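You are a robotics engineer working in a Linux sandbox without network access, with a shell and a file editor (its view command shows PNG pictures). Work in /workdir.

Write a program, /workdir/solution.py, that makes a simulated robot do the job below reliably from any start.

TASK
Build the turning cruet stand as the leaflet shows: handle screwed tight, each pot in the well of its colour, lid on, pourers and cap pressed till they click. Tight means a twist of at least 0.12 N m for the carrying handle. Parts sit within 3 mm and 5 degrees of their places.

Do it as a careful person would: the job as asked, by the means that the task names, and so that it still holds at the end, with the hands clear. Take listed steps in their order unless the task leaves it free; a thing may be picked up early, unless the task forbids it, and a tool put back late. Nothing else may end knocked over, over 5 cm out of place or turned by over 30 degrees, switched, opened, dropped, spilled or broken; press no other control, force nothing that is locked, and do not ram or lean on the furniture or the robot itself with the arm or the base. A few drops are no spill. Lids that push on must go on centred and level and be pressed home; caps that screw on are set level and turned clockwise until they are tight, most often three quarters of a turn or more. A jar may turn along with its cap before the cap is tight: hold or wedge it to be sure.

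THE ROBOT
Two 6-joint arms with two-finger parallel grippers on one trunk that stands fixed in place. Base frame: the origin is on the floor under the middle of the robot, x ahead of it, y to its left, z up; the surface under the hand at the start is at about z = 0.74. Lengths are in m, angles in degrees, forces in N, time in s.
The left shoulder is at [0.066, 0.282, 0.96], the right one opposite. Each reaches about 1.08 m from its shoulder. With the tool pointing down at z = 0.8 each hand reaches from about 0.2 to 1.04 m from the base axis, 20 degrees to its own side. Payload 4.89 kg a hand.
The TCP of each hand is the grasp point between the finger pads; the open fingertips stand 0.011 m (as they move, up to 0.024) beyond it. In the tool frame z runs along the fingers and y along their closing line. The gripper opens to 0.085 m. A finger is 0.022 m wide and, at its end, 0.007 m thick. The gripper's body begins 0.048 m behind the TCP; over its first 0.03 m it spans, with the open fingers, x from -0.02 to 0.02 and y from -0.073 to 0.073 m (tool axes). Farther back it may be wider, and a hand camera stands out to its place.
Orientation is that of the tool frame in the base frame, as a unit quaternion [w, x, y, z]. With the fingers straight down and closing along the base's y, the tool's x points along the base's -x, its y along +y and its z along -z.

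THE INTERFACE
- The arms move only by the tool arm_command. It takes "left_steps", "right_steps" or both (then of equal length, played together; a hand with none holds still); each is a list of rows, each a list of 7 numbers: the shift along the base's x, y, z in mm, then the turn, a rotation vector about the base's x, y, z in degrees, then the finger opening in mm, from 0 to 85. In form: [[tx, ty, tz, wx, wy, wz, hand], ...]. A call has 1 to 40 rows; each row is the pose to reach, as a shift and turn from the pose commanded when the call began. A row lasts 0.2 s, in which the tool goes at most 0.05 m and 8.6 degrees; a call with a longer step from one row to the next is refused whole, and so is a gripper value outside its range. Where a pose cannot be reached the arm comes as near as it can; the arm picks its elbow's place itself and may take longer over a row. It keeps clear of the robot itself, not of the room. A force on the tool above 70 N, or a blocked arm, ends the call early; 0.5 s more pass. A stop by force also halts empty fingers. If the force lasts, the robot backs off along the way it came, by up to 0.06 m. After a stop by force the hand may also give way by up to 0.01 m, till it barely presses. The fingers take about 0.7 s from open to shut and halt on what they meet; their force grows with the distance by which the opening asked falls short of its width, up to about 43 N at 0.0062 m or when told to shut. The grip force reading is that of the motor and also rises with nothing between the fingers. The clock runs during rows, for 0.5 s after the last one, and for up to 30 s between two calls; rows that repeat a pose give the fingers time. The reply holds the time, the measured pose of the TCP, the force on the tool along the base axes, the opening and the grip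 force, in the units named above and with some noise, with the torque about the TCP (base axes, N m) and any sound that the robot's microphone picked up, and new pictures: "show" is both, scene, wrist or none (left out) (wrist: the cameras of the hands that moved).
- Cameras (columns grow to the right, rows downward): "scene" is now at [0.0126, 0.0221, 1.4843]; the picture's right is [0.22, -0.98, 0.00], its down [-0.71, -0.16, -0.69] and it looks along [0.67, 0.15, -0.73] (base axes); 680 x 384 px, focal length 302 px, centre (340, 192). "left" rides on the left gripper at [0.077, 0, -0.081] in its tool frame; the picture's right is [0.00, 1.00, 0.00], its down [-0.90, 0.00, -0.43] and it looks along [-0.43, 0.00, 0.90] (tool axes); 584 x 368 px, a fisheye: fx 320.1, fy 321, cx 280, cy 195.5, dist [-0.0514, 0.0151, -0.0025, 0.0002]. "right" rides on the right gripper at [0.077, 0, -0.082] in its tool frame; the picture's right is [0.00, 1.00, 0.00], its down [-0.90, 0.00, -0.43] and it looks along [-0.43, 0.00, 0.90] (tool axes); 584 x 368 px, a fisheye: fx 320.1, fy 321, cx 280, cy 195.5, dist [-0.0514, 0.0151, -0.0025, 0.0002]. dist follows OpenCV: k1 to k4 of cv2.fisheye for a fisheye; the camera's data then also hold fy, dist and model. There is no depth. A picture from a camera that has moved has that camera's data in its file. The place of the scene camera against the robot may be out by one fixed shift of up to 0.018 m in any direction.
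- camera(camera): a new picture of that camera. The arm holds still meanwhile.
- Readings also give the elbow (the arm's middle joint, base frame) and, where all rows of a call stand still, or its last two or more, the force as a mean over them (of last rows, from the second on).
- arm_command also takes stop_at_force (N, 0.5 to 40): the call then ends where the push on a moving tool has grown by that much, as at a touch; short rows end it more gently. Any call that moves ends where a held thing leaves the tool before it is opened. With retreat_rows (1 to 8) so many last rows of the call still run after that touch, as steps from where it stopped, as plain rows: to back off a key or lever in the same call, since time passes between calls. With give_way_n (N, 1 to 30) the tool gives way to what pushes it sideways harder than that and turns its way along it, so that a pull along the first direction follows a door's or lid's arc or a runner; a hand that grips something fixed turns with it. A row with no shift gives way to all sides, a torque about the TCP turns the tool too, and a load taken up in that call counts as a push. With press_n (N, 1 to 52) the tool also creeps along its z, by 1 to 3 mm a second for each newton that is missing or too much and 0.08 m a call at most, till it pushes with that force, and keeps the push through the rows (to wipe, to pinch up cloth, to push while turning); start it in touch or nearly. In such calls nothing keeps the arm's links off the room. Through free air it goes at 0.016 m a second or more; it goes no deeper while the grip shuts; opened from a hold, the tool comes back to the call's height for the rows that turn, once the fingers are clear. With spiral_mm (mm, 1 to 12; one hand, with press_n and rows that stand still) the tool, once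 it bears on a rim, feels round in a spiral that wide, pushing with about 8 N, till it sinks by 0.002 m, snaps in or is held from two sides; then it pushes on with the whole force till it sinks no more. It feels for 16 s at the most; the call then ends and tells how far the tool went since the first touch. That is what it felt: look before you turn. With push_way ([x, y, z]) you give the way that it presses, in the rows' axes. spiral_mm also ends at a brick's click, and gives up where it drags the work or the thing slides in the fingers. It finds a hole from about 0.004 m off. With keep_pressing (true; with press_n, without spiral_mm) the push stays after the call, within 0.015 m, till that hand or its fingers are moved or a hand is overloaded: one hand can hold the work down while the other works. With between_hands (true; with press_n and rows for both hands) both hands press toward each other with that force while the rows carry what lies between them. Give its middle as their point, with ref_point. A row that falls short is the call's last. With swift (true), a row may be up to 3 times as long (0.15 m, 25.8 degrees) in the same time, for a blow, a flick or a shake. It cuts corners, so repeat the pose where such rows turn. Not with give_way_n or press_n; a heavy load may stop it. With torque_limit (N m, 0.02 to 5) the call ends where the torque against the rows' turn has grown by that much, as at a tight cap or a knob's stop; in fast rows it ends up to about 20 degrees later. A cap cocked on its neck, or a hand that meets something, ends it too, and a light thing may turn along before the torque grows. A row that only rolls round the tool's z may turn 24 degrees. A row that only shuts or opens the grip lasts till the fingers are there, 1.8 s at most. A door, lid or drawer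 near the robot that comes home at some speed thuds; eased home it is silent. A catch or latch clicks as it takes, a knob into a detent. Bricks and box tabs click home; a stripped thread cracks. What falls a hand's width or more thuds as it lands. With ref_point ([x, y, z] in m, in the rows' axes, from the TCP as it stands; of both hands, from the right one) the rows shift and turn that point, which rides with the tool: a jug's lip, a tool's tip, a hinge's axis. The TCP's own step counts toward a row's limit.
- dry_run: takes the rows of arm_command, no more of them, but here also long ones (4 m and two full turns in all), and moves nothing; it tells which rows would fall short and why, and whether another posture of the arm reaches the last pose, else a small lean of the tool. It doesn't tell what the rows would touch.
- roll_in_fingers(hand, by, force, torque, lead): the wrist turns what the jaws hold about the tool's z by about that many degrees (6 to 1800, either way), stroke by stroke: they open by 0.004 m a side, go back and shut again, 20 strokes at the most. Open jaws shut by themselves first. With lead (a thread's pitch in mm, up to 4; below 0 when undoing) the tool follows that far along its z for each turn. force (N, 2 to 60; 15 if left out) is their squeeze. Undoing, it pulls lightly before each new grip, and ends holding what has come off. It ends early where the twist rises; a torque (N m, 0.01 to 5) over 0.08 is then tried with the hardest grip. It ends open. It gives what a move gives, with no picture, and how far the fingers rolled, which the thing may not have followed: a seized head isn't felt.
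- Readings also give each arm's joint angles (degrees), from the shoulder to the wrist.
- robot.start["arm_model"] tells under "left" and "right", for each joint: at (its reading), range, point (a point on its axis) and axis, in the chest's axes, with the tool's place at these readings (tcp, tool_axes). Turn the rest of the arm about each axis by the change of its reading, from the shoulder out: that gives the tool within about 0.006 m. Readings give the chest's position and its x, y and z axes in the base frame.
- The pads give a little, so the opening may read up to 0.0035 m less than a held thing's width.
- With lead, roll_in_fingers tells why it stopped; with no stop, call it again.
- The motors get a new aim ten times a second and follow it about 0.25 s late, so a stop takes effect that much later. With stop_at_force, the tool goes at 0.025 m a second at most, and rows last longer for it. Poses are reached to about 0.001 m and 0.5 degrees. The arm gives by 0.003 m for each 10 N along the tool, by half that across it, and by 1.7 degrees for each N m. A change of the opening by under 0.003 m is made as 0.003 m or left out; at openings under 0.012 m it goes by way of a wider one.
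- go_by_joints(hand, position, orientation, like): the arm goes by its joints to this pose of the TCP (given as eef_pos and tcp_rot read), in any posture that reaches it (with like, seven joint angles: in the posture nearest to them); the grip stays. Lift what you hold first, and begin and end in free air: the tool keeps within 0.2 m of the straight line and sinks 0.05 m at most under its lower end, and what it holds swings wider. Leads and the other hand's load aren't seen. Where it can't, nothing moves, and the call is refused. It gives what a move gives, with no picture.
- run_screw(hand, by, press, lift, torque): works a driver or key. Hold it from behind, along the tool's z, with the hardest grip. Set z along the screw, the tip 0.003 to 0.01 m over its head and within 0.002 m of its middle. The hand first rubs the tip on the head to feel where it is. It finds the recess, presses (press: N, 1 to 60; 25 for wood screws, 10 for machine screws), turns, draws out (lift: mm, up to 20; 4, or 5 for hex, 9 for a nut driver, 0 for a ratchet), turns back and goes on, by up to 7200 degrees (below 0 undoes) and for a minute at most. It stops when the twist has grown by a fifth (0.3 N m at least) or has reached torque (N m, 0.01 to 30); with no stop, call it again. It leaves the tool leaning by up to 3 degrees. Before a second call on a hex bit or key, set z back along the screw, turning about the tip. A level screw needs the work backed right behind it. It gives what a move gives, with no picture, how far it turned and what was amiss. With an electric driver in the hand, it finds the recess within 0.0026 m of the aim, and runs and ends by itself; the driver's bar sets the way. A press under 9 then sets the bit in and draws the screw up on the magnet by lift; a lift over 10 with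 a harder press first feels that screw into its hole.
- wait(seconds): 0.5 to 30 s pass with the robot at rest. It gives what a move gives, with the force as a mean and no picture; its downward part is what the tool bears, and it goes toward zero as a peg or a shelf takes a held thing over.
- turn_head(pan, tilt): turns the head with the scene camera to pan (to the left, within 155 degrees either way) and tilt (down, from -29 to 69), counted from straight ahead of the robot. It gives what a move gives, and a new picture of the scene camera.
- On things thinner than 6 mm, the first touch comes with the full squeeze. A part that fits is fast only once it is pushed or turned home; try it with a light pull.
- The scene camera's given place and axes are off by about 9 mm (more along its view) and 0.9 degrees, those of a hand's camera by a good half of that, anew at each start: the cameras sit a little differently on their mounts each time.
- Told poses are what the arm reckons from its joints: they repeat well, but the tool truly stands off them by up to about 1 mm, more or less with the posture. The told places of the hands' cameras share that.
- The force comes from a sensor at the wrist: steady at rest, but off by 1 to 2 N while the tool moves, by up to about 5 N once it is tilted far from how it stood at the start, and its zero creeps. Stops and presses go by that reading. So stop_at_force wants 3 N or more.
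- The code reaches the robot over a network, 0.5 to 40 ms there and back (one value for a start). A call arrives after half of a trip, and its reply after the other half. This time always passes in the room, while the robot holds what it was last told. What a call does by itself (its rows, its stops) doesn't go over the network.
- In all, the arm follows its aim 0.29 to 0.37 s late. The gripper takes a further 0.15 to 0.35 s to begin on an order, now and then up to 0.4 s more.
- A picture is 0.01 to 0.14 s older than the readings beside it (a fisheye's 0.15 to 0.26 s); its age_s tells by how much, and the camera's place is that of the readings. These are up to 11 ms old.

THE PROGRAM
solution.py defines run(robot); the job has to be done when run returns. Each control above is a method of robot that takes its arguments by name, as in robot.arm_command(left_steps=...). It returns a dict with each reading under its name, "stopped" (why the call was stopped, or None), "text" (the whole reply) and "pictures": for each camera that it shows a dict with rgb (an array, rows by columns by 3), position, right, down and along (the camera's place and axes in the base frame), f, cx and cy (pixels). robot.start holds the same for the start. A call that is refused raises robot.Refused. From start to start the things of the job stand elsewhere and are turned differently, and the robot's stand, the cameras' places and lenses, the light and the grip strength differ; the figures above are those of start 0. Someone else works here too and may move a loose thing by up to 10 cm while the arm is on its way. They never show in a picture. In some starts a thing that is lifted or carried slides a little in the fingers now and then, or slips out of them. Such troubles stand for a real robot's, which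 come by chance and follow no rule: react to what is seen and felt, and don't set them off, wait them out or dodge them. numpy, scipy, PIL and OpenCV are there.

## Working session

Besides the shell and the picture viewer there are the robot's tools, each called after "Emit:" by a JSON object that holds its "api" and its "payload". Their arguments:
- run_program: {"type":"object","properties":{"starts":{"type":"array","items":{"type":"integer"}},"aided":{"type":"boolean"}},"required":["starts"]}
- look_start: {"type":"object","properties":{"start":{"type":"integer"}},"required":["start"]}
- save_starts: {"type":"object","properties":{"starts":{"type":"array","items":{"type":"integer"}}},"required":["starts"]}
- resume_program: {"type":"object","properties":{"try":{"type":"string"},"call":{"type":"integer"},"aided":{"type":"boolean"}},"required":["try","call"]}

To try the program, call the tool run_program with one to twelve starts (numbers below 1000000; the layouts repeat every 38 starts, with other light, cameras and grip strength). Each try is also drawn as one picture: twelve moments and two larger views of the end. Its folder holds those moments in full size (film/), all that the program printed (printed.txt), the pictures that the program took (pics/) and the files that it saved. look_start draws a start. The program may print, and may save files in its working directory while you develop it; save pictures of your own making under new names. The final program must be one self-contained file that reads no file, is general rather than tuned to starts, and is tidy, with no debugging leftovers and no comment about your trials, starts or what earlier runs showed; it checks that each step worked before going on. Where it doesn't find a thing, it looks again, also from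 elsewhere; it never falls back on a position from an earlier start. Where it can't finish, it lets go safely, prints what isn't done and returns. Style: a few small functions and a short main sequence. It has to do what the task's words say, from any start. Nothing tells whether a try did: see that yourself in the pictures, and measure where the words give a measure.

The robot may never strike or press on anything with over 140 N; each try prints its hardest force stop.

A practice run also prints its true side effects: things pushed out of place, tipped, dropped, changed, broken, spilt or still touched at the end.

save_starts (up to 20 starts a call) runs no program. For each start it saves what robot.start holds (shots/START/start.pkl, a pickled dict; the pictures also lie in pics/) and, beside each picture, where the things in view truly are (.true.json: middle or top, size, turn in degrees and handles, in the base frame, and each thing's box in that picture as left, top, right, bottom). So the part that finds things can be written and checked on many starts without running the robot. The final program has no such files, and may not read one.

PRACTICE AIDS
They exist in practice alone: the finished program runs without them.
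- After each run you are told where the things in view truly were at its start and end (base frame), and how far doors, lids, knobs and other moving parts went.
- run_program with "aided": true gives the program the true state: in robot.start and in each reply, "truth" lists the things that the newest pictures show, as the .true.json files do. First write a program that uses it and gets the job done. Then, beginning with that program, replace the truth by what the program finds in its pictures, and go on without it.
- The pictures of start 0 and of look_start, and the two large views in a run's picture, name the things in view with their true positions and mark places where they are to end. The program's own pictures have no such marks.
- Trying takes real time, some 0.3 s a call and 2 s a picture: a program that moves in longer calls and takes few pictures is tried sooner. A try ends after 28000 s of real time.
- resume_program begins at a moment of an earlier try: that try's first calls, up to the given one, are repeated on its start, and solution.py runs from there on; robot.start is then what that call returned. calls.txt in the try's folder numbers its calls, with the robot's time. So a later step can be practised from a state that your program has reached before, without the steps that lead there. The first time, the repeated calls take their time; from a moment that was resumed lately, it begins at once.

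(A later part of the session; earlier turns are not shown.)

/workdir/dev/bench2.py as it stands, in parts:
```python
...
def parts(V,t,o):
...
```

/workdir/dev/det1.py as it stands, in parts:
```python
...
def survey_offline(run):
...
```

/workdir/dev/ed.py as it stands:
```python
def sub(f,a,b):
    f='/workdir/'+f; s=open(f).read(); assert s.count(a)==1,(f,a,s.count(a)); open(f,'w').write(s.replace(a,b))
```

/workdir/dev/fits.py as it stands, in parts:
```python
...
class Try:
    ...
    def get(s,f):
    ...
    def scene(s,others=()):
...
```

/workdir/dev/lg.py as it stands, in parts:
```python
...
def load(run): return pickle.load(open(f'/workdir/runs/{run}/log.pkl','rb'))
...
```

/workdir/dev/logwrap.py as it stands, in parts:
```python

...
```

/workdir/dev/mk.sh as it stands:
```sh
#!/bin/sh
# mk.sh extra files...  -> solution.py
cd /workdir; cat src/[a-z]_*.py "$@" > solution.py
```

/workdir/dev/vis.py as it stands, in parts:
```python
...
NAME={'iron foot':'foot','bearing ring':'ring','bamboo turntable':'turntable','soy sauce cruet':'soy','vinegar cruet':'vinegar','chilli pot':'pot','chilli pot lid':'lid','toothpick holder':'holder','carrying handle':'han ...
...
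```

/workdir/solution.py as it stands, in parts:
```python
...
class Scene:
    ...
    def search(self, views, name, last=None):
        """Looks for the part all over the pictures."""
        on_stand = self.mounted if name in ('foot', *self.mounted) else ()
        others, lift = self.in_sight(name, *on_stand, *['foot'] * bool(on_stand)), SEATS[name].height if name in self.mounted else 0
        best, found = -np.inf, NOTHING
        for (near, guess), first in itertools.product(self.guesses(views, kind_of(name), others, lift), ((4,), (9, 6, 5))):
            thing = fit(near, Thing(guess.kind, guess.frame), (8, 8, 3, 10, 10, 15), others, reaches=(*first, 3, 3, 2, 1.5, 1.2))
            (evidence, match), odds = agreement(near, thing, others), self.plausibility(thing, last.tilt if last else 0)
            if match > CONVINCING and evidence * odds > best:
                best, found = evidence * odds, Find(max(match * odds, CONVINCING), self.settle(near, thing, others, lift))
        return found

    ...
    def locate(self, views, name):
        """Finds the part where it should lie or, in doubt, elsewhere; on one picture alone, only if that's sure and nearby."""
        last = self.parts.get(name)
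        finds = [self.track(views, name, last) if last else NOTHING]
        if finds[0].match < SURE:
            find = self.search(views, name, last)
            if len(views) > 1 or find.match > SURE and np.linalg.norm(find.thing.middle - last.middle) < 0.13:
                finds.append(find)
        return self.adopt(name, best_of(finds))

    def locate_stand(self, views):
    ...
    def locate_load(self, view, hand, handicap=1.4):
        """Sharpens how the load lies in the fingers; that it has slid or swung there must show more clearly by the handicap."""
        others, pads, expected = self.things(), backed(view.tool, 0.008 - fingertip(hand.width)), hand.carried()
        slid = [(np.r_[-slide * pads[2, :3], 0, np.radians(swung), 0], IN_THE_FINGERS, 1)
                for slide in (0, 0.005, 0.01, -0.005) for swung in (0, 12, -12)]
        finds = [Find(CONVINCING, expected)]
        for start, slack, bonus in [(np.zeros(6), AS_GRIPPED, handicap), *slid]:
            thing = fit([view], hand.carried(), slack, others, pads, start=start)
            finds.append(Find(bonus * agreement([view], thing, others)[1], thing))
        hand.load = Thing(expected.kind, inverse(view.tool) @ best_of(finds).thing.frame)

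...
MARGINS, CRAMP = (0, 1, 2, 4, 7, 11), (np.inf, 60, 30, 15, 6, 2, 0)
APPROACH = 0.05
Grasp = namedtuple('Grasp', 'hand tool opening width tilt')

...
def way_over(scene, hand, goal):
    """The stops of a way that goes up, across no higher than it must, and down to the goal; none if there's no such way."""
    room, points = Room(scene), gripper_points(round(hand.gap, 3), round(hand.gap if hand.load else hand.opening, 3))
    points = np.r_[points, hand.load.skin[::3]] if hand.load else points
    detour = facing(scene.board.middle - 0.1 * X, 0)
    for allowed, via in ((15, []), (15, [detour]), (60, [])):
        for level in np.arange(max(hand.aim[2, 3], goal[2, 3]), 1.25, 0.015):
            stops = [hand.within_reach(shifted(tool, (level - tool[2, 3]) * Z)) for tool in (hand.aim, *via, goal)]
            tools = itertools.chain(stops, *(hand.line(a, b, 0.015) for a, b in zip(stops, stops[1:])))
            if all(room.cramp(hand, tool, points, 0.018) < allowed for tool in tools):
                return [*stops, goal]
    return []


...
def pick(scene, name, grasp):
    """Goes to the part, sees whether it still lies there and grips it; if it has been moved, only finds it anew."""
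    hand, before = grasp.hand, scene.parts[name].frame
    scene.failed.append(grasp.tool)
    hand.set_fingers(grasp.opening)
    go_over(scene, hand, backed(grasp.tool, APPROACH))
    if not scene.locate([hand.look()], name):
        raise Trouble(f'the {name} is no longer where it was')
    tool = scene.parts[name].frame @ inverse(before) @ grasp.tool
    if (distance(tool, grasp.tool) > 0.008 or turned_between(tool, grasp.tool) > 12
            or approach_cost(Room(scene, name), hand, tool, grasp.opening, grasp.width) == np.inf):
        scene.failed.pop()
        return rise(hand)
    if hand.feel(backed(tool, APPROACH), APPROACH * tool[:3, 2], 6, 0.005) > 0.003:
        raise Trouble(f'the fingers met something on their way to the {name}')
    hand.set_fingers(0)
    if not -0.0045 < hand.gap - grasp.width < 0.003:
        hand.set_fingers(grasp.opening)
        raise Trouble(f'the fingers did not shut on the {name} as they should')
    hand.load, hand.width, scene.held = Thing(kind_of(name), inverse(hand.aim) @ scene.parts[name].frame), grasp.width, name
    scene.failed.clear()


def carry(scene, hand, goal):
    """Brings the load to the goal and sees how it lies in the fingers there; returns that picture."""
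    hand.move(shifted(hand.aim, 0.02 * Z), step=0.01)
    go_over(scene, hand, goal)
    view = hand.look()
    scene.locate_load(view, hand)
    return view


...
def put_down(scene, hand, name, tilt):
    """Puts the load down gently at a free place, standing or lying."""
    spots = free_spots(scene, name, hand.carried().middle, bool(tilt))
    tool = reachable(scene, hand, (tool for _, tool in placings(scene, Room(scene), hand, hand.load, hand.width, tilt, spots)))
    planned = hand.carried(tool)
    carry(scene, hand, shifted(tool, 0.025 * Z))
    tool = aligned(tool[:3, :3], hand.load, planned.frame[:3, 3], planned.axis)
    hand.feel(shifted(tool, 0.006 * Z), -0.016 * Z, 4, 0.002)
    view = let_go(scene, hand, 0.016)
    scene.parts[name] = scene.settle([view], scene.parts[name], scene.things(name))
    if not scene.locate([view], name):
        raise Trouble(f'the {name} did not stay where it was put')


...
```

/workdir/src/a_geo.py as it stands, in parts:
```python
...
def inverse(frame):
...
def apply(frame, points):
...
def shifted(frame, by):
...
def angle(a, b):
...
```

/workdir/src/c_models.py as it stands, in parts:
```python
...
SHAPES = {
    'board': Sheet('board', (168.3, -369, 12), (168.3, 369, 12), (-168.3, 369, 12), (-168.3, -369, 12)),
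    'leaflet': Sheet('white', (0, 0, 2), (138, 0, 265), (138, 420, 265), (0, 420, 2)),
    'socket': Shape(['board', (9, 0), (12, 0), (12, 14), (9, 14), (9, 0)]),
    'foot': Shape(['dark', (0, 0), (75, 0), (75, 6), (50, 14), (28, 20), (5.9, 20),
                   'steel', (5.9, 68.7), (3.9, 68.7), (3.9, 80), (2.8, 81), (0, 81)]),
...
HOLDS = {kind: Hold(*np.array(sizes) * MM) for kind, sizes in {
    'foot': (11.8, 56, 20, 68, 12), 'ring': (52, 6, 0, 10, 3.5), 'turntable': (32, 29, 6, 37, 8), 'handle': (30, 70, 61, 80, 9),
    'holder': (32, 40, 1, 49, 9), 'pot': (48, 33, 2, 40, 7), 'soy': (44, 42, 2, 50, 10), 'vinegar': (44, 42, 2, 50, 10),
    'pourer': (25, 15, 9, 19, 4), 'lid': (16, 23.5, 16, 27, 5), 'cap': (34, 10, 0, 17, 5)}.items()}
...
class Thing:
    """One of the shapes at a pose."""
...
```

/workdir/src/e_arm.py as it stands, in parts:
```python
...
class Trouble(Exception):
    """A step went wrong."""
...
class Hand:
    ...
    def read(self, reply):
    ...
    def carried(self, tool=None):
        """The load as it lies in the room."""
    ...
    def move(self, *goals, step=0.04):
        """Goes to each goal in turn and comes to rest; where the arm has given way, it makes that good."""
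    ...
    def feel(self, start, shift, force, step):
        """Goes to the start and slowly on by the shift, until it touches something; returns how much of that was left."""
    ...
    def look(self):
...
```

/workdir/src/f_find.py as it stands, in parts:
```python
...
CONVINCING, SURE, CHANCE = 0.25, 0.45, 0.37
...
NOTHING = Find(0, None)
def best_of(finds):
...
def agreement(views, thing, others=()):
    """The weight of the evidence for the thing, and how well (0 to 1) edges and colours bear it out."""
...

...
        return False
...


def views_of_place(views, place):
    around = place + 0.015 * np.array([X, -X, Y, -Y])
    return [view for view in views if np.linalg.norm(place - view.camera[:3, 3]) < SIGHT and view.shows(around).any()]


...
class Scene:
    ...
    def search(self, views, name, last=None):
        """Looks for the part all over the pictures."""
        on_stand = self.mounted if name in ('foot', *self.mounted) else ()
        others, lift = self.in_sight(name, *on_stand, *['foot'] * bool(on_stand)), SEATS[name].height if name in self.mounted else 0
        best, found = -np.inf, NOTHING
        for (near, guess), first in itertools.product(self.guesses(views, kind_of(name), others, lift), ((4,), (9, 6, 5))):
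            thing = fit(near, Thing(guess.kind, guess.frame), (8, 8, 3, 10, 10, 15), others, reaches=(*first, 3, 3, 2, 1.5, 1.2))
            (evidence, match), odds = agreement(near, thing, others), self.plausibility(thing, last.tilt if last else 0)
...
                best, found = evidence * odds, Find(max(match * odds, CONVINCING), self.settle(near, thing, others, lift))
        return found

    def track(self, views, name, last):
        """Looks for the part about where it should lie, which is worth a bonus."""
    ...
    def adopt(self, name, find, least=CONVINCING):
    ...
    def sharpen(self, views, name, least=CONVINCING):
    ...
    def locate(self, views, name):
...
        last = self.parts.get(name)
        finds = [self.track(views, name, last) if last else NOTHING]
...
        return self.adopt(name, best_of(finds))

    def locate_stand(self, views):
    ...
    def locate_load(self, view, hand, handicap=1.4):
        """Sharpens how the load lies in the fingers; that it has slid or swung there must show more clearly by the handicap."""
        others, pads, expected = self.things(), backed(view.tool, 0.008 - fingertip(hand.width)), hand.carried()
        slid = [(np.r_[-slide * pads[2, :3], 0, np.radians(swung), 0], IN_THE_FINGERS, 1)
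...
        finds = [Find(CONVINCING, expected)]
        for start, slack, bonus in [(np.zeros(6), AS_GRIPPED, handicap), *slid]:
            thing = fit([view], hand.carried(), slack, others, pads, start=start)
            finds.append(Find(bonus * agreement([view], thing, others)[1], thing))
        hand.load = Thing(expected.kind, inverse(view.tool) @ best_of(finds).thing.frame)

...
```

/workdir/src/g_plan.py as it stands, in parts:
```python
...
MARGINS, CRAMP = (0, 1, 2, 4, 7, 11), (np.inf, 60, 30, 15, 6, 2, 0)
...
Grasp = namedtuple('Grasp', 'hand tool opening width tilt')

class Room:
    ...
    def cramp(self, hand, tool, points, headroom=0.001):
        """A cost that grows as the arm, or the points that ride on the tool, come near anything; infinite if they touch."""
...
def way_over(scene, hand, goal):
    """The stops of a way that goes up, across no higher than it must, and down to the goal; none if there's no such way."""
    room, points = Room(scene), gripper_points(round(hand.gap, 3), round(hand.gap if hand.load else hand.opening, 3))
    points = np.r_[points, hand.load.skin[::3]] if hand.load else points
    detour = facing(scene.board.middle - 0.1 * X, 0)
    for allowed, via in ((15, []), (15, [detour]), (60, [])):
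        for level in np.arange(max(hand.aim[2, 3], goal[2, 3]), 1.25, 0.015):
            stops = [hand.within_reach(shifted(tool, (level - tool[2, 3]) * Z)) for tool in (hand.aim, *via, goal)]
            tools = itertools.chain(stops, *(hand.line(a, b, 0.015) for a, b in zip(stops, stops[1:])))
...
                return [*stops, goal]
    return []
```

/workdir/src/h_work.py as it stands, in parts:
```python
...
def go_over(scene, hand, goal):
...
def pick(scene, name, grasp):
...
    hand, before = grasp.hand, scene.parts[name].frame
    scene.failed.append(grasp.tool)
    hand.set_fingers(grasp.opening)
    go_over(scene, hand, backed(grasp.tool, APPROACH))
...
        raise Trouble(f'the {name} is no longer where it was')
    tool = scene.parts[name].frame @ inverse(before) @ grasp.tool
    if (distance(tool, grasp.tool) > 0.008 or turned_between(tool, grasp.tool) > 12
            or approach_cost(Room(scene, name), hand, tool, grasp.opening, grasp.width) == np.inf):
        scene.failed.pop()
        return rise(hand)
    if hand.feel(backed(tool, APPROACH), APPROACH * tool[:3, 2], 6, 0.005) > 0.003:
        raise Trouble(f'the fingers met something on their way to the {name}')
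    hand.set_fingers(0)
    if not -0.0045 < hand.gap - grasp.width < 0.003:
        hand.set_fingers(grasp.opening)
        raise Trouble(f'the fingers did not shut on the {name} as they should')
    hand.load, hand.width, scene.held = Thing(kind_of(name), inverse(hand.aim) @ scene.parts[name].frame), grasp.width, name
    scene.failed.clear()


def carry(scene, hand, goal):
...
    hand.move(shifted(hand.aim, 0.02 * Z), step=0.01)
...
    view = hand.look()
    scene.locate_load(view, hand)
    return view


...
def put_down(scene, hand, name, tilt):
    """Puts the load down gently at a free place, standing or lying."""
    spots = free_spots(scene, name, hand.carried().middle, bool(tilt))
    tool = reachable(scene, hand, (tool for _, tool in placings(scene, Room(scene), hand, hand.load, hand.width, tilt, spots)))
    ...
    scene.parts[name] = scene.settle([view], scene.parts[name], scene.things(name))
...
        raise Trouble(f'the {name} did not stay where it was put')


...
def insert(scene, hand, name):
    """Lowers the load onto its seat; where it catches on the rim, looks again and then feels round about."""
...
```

View /tmp/m.png

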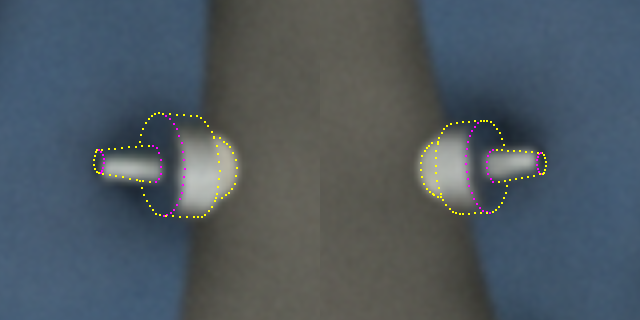

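```bash
cd /workdir/dev; python - <<'E'
from ed import sub
sub('src/f_find.py','''def views_of_place(views, place):''','''def overlaps(thing, other):
    """Whether a good share of the thing would lie inside the other."""
    if np.linalg.norm(thing.middle - other.middle) > thing.shape.bound + other.shape.bound:
        return False
    skin, points = other.shape.skin, apply(inverse(other.frame), thing.skin[::3])
    nearest = cKDTree(skin).query(points)[1]
    outward = points - skin[nearest]
    return np.mean((angle(outward, other.shape.skin_normal[nearest]) > 135) & (np.linalg.norm(outward, axis=1) > 0.002)) > 0.1


def views_of_place(views, place):''')
sub('src/f_find.py',"""            if match > CONVINCING and evidence * odds > best:
""","""            if match > CONVINCING and evidence * odds > best and not any(overlaps(thing, other) for other in others):
""")
sub('src/f_find.py','''        """Finds the part where it should lie or, in doubt, elsewhere; on one picture alone, only if that's sure and nearby."""
        last = self.parts.get(name)
        finds = [self.track(views, name, last) if last else NOTHING]
        if finds[0].match < SURE:
            find = self.search(views, name, last)
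            if len(views) > 1 or find.match > SURE and np.linalg.norm(find.thing.middle - last.middle) < 0.13:
                finds.append(find)
        return self.adopt(name, best_of(finds))
''','''        """Finds the part where it should lie or, in doubt and with several pictures to go by, elsewhere."""
        last = self.parts.get(name)
        finds = [self.track(views, name, last) if last else NOTHING]
        if finds[0].match < SURE and len(views) > 1:
            finds.append(self.search(views, name, last))
        return self.adopt(name, best_of(finds))
''')
sub('src/f_find.py',"for slide in (0, 0.005, 0.01, -0.005) for swung in (0, 12, -12)]","for slide in np.arange(-0.005, expected.shape.height / 3, 0.005) for swung in (0, 12, -12)]")
sub('src/g_plan.py',"""            if all(room.cramp(hand, tool, points, 0.018) < allowed for tool in tools):""","""            if all(room.cramp(hand, tool, points, 0.018 + SLIDE * bool(hand.load)) < allowed for tool in tools):""")
sub('src/g_plan.py',"APPROACH = 0.05\n","APPROACH, SLIDE = 0.05, 0.022\n")
sub('src/h_work.py','''    """Brings the load to the goal and sees how it lies in the fingers there; returns that picture."""
    hand.move(shifted(hand.aim, 0.02 * Z), step=0.01)
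    go_over(scene, hand, goal)
''','''    """Brings the load to the goal, minding that it may slide in the fingers, and sees how it lies in them; returns that picture."""
    hand.move(shifted(hand.aim, 0.02 * Z), step=0.01)
    go_over(scene, hand, shifted(goal, SLIDE * Z))
    hand.feel(hand.aim, (goal - hand.aim)[:3, 3], 5, 0.005)
''')
sub('src/h_work.py',"""    if not scene.locate([view], name):
        raise Trouble(f'the {name} did not stay where it was put')""","""    if not scene.sharpen([view], name, SURE):
        raise Trouble(f'the {name} did not stay where it was put')""")
sub('src/h_work.py',"    if not scene.locate([hand.look()], name):","    if not scene.sharpen([hand.look()], name):")
sub('src/h_work.py','"""Goes to the part, sees whether it still lies there and grips it; if it has been moved, only finds it anew."""','"""Goes to the part, sees whether it still lies there and grips it; if it has shifted a little, only notes where to."""')
E
cat > /tmp/t.py <<'E'
import sys; sys.path.insert(0,'/workdir/dev')
from det1 import *
print({k:(round(s.height*1000),len(s.skin)) for k,s in SHAPES.items() if k in HOLDS})
V,H,S=survey_offline('020_start177'); p=S.parts['pourer 2']; print(p.middle,p.tilt)
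print([(a,b) for a in S.parts for b in S.parts if a!=b and overlaps(S.parts[a],S.parts[b])])
E
timeout 400 python /tmp/t.py; cat fits.py | head -40; sed -n 130,215p ../src/d_view.py
```

```text
{'foot': (81, 736), 'ring': (10, 721), 'turntable': (40, 794), 'handle': (84, 730), 'holder': (59, 728), 'pot': (42, 725), 'soy': (78, 743), 'vinegar': (78, 743), 'pourer': (36, 421), 'lid': (30, 728), 'cap': (19, 725)}
[ 0.968 -0.089  0.753] 129.7910194964821
[]
from vis import *
class Try:
    def __init__(s,run):
        s.run=run; V,s.H=views_of(run); s.V={v.k:v for v in V}; s.fits=pickle.load(open(f'/workdir/runs/{run}/fits.pkl','rb'))
        s.meta=next(f for f in s.fits if f['what']=='scene'); s.fits=[f for f in s.fits if f['what']!='scene']
    def get(s,f):
        for n,m in f['mounts'].items(): s.H[n].mount=m
        return [s.V[k] for k in f['ks']],Thing(f['kind'],f['frame']),[Thing(*o) for o in f['others']]
    def at(s,k,kind=None): return [f for f in s.fits if f['ks']==[k] and kind in (None,f['kind'])][-1]
    def scene(s,others=()):
        S=Scene(list(s.H.values()),Thing('board',s.meta['board'])); S.leaflet.frame=s.meta['leaflet']; S.cloth=s.meta['cloth']
        S.parts={f'{o.kind} {i+5}':o for i,o in enumerate(others) if o.kind!='socket'}; return S
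def crop(v,t,others=(),sc=3,half=75,plain=False,rgb=None):
    c=v.pixels(t.middle); c=np.clip(c,half,v.size-half).astype(int); i=draw(v,[] if plain else [t],sc,rgb); i=cv2.rotate(i,cv2.ROTATE_180)
    return cv2.rotate(i[(c[1]-half)*sc:(c[1]+half)*sc,(c[0]-half)*sc:(c[0]+half)*sc],cv2.ROTATE_180)
if __name__=='__main__':
    T=Try(sys.argv[1]); ims=[]
    for a in sys.argv[2:]:
        k,*kind=a.split(':'); V,t,o=T.get(T.at(int(k),*kind)); v=V[0]; g=np.uint8(255*np.clip(v.light/np.percentile(v.light,99),0,1)**(1/2.2))
        sh=v.colours[t.shape.colour]; ims+=[crop(v,t,plain=True,sc=2,half=100,rgb=g),crop(v,t,sc=2,half=100,rgb=g),crop(v,t,plain=True,sc=2,half=100,rgb=np.uint8(np.dstack([np.clip(sh,0,1)*255]*3)))]
    montage(ims,3 if len(ims)<=9 else 6,'/tmp/m.png')
    pixels = view.pixels(points)
    rates = (view.pixels(points[:, None] + 1e-5 * np.eye(3)) - pixels[:, None]) / 1e-5
    across = unit(np.einsum('ni,nij->nj', tangent, rates))[:, ::-1] * [1, -1]
    across[np.einsum('ni,nij,nj->n', normal, rates, across) < 0] *= -1
    seen = view.shows(points, others)
    return [column[seen] for column in (points, pixels, across, np.einsum('nij,nj->ni', rates, across), colours, outline)]


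def find_edges(view, thing, reach, others=()):
    """Matches the thing's edges to the picture's, within about reach pixels; from afar, to where its colours end.

    Returns the edge points, how their pixels move across the edge as they shift, the pixel misses, weights and colours.
    """
    points, pixels, across, rates, colours, outline = model_edges(view, thing, others)
    if not len(points):
        return points, points, np.zeros(0), np.zeros(0), colours
    by_colour, along = reach > 4, across[:, ::-1] * [1, -1]
    steps = np.arange(-np.ceil(2 * reach) - 2, np.ceil(2 * reach) + 2.1, 0.5)
    line = pixels[:, None] + steps[:, None] * across[:, None]
    if by_colour:
        share = view.shares(colours, line)
        strength = np.maximum(15 * (share[:, :-3] - share[:, 3:]), 0)
    else:
        light = sum(sample(view.light, line + k * along[:, None]) for k in (-1.2, 0, 1.2)) / 3
        if thing.kind == 'board':
            light = np.maximum(light[..., [2, 2, 2]] - 1.2 * light[..., :1], 0)
        level = cv2.blur(light, (11, 1)) ** 0.6 + 0.02
        strength = contrast((light[:, 3:] - light[:, :-3]) / level[:, 1:-2])
    left, mid, right, offsets = strength[:, :-2], strength[:, 1:-1], strength[:, 2:], steps[1:-4] + 0.75
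    merit = np.where((mid >= left) & (mid > right), np.sqrt(mid) * np.exp(-0.5 * (offsets / reach) ** 2), 0)
    pick = np.arange(len(points)), merit.argmax(1)
    miss = offsets[pick[1]] + 0.25 * (right - left)[pick] / np.maximum((2 * mid - left - right)[pick], 1e-6)
    weight = np.clip((mid[pick] - 1.5) / 6, 0, 1) * (merit[pick] > 0) * np.where(outline, 1, 0 if by_colour else 0.5)
    return points, rates, np.where(weight > 0, miss, 0), weight, colours


def motion_rows(anchor, points, rates):
    """How the pixels move as the points shift along the anchor's axes and turn about them."""
    return np.c_[rates @ anchor[:3, :3], np.cross(points - anchor[:3, 3], rates) @ anchor[:3, :3]]


def stiffness(slack):
    return 5 / (np.array(slack) * np.repeat([MM, np.radians(1)], 3)) ** 2


def fit(views, thing, slack, others=(), anchor=None, reaches=(4, 3, 2, 1.5, 1.2, 1.2), start=(0, 0, 0, 0, 0, 0)):
    """Moves the thing, beginning with the step start, until its edges lie on the pictures' edges.

    slack tells how far it may be expected to move along and about the anchor's axes, in mm and degrees.
    """
    anchor = pose(thing.middle) if anchor is None else anchor
    local, moved = inverse(anchor) @ thing.frame, np.array(start, float)
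    thing.frame = anchor @ nudge(moved) @ local
    for reach in reaches:
        normal, pull = np.diag(stiffness(slack)), -stiffness(slack) * moved
        for view in views:
            points, rates, miss, weight, _ = find_edges(view, thing, reach, others)
            rows = motion_rows(shifted(anchor, anchor[:3, :3] @ moved[:3]), points, rates)
            weighted = rows.T * (weight / (1 + (miss / (0.4 * reach)) ** 2))
            normal, pull = normal + weighted @ rows, pull + weighted @ miss
        moved += np.linalg.solve(normal, pull)
        thing.frame = anchor @ nudge(moved) @ local
    return thing


def calibrate(views, slacks, reaches):
    """Fits the cameras' mounts on their hands together with the things, which are given with their slacks."""
    things, hands = list(slacks), list(dict.fromkeys(view.hand for view in views))
    prior = np.concatenate([stiffness(slack) for slack in (*slacks.values(), *[(9, 9, 9, 0.5, 0.5, 0.5)] * len(hands))])
    moved = np.zeros(len(prior))
    for reach in reaches:
        normal, pull = np.diag(prior), -prior * moved
        for view, (i, thing) in itertools.product(views, enumerate(things)):
            others = [other for other in things if other is not thing and other.kind != 'board']
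            points, rates, miss, weight, _ = find_edges(view, thing, reach, others)
            rows = np.c_[motion_rows(pose(thing.middle), points, rates), -motion_rows(view.camera, points, rates)]
            weighted = rows.T * (weight / (1 + (miss / (0.4 * reach)) ** 2))
            columns = np.r_[6 * i + np.arange(6), 6 * (len(things) + hands.index(view.hand)) + np.arange(6)]
            normal[np.ix_(columns, columns)] += weighted @ rows
            pull[columns] += weighted @ miss
        steps = np.linalg.solve(normal, pull)
        moved += steps
        for thing, step in zip(things, steps.reshape(-1, 6)):
            thing.frame = pose(thing.middle) @ nudge(step) @ pose(-thing.middle) @ thing.frame
        for hand, step in zip(hands, steps.reshape(-1, 6)[len(things):]):
            hand.mount = hand.mount @ nudge(step)
```

```bash
cd /workdir/dev; cat > /tmp/t.py <<'E'
import sys; sys.path.insert(0,'/workdir/dev')
from det1 import *
import pickle
def near(a,b,d): return np.mean(cKDTree(b.skin).query(a.skin)[0]<d)
def inside(a,b):
    p=apply(inverse(b.frame),a.skin[::3]); s=b.shape.skin
    return np.mean(np.any((np.abs(p[:,None,2]-s[:,2])<.002)&(np.hypot(*p[:,:2].T)[:,None]<np.hypot(*s[:,:2].T)),1))
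F=pickle.load(open('/workdir/runs/020_start177/fits.pkl','rb'))
f=[f for f in F if f['what']=='search' and f['kind']=='pourer'][1]
t=Thing('pourer',f['frame']); print(t.middle,t.axis)
for o in f['others']:
    o=Thing(*o)
    if near(t,o,.01): print(o.kind,o.middle,o.axis,[near(t,o,d) for d in (.002,.003,.004)],inside(t,o))
out=[]
for p in sorted(glob.glob('/workdir/runs/0*/fits.pkl')):
    for f in pickle.load(open(p,'rb')):
        if f['what']=='search':
            t=Thing(f['kind'],f['frame'])
            for o in f['others']:
                o=Thing(*o)
                if np.linalg.norm(t.middle-o.middle)<t.shape.bound+o.shape.bound and (n:=near(t,o,.004))>.02: out.append((p.split('/')[-2],t.kind,o.kind,round(n,2),round(inside(t,o),2),len(f['ks'])))
print(*sorted(set(out)),sep='\n')
E
timeout 400 python /tmp/t.py
```

```text
[ 0.968 -0.089  0.753] [ 0.544  0.542 -0.64 ]
vinegar [ 0.924 -0.092  0.762] [ 0.999  0.038 -0.   ] [np.float64(0.15914489311163896), np.float64(0.2755344418052256), np.float64(0.3752969121140142)] 0.28368794326241137
('015_start24', 'cap', 'socket', np.float64(0.15), np.float64(0.08), 8)
('016_start12', 'pourer', 'socket', np.float64(0.11), np.float64(0.08), 8)
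('016_start6', 'handle', 'socket', np.float64(0.17), np.float64(0.2), 8)
('016_start6', 'holder', 'socket', np.float64(0.04), np.float64(0.0), 8)
('017_start104', 'cap', 'socket', np.float64(0.09), np.float64(0.0), 8)
('017_start104', 'holder', 'vinegar', np.float64(0.09), np.float64(0.0), 8)
('017_start91', 'lid', 'socket', np.float64(0.08), np.float64(0.03), 8)
('017_start92', 'pourer', 'socket', np.float64(0.22), np.float64(0.12), 8)
('018_start126', 'pourer', 'socket', np.float64(0.1), np.float64(0.08), 8)
('018_start133', 'handle', 'socket', np.float64(0.17), np.float64(0.2), 8)
('018_start148', 'handle', 'socket', np.float64(0.17), np.float64(0.2), 8)
('018_start151', 'handle', 'socket', np.float64(0.02), np.float64(0.0), 8)
('019_start126', 'pourer', 'socket', np.float64(0.1), np.float64(0.06), 8)
('019_start161', 'pourer', 'foot', np.float64(0.06), np.float64(0.13), 1)
('019_start161', 'pourer', 'turntable', np.float64(0.08), np.float64(0.22), 1)
('019_start161', 'soy', 'socket', np.float64(0.04), np.float64(0.03), 1)
('019_start161', 'soy', 'socket', np.float64(0.04), np.float64(0.03), 8)
('019_start163', 'holder', 'pourer', np.float64(0.06), np.float64(0.03), 1)
('020_start172', 'soy', 'socket', np.float64(0.03), np.float64(0.02), 8)
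('020_start172', 'soy', 'socket', np.float64(0.04), np.float64(0.02), 8)
('020_start176', 'cap', 'socket', np.float64(0.15), np.float64(0.08), 8)
('020_start177', 'pourer', 'vinegar', np.float64(0.38), np.float64(0.28), 8)
```

```bash
cd /workdir/dev; python - <<'E'
from ed import sub
s=open('/workdir/src/f_find.py').read()
a=s[s.index('def overlaps('):s.index('def views_of_place(')]
sub('src/f_find.py',a,'''def overlaps(thing, other):
    """Whether more of the thing would lie close to another part than mere touching allows."""
    return other.kind != 'socket' and np.mean(cKDTree(other.skin).query(thing.skin)[0] < 0.004) > 0.2


''')
E
cat > /tmp/t.py <<'E'
import sys; sys.path.insert(0,'/workdir/dev')
from det1 import *
V,H,S=survey_offline('020_start177'); p=S.parts['pourer 2']; print(p.middle,p.tilt)
E
timeout 400 python /tmp/t.py
cat > /tmp/t2.py <<'E'
import sys; sys.path.insert(0,'/workdir/dev')
from fits import *
import gc
for run,ks in (('020_start172',(192,196,245)),('020_start177',(197,201)),('019_start165',(78,))):
    T=Try(run)
    for k in ks:
        f=[f for f in T.fits if f['ks']==[k] and f['what']=='load'][0]; V,t,o=T.get(f); v=V[0]; S=T.scene(o); h=v.hand
        h.tool,h.width=v.tool,HOLDS[t.kind].width; h.load=Thing(t.kind,inverse(v.tool)@t.frame)
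        tr=[x for x in v.truth if NAME.get(x['name'])==t.kind][0]
        e0=t.middle-tr['centre']; S.locate_load(v,h); t=h.carried()
        print(run,k,(e0*1000).round(1),((t.middle-tr['centre'])*1000).round(1),round(t.tilt-tr['tilt'],1),np.round(agreement([v],t,o),2))
    del T,V,v,S,h; gc.collect()
E
timeout 400 python /tmp/t2.py
```

```text
[0.847 0.082 0.764] 90.00041148295597
020_start172 192 [-1.  -0.8 20.5] [-0.5 -0.8  1.3] 1.6 [15.81  0.37]
020_start172 196 [-1.2 -1.1 20.1] [-0.7 -1.1  1.1] 2.1 [15.04  0.37]
020_start172 245 [-0.  -0.9 21. ] [-0.3 -0.5  0.9] 0.5 [18.54  0.32]
020_start177 197 [-0.6 -0.4 20.3] [ 0.1 -0.3  1.2] 0.6 [55.11  0.59]
020_start177 201 [ 0.1 -0.1 10.9] [-0.4 -0.4  0.8] 0.6 [44.42  0.56]
019_start165 78 [-3.8  1.1 -0.3] [-3.8  0.9 -0.3] 6.9 [9.85 0.46]
```

```bash
cd /workdir/dev; timeout 200 python fits.py 019_start165 78:handle 82:handle; grep -n -A12 "^\[69" ../runs/019_start165/trace.txt | cut -c1-140
```

```text
24:[69 t188] grasp handle left slant 0 lean 0 open 46.0 w 30.0 tilt None
25-  track handle 72 0.79 [574.9, 78.7, 794.0] d 0.8  err[-0.1, 0.7, 0.0]/0
26-  feel 73 left 0 err [0.5, -0.3, 0.1] F [0.3, 0.1, 0.6]
27-  shut gap 29.6 err [0.5, -0.4, 0.2] F [0.0, 0.0, 0.6]
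28-  load 78 9 0.45 moved [4.2, -0.2, 0.2] 7.0  err[-3.8, 1.1, -0.3]/7
29-  track turntable 78 0.59 [783.4, 22.3, 801.8] d 0.4  err[0.4, 0.3, -0.2]/0
30-!! TROUBLE the handle lies askew in the fingers
31-  load 82 4 0.34 moved [-0.0, 0.1, -0.0] 0.0  err[-4.2, 2.2, 0.1]/-7
32-  feel 83 left 10.2 err [0.6, -0.1, 0.0] F [0.7, 0.0, 0.9]
33-  track handle 86 0.70 [623.6, 54.4, 794.0] d 4.6  err[-0.4, 1.4, 0.0]/-1
34-stock turntable:[783.2, 22.4, 801.8]/0 err[0.2, 0.4, -0.2]/0 foot:[783.5, 22.4, 792.5]/0 err[0.5, 0.4, -0.5]/0 soy:[660.2, -306.8, 791.0]
35-[106 t275] grasp handle left slant 0 lean 0 open 46.0 w 30.0 tilt None
36-  track handle 109 0.79 [623.5, 54.4, 794.0] d 0.6  err[-0.5, 0.4, -0.0]/0
```

View /tmp/m.png

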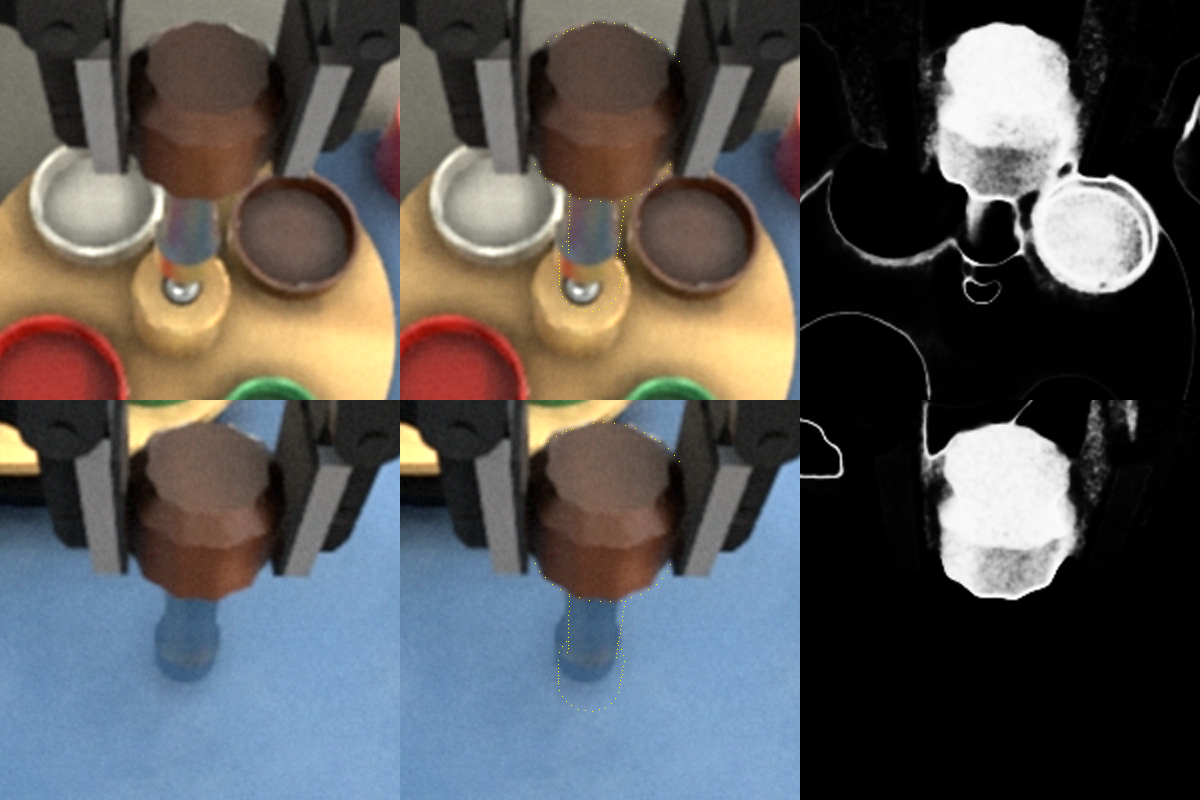

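```bash
cd /workdir; sh dev/mk.sh dev/trace.py dev/logwrap.py; python -c "import solution"; rm -f trace.txt
```

```text
(no output)
```

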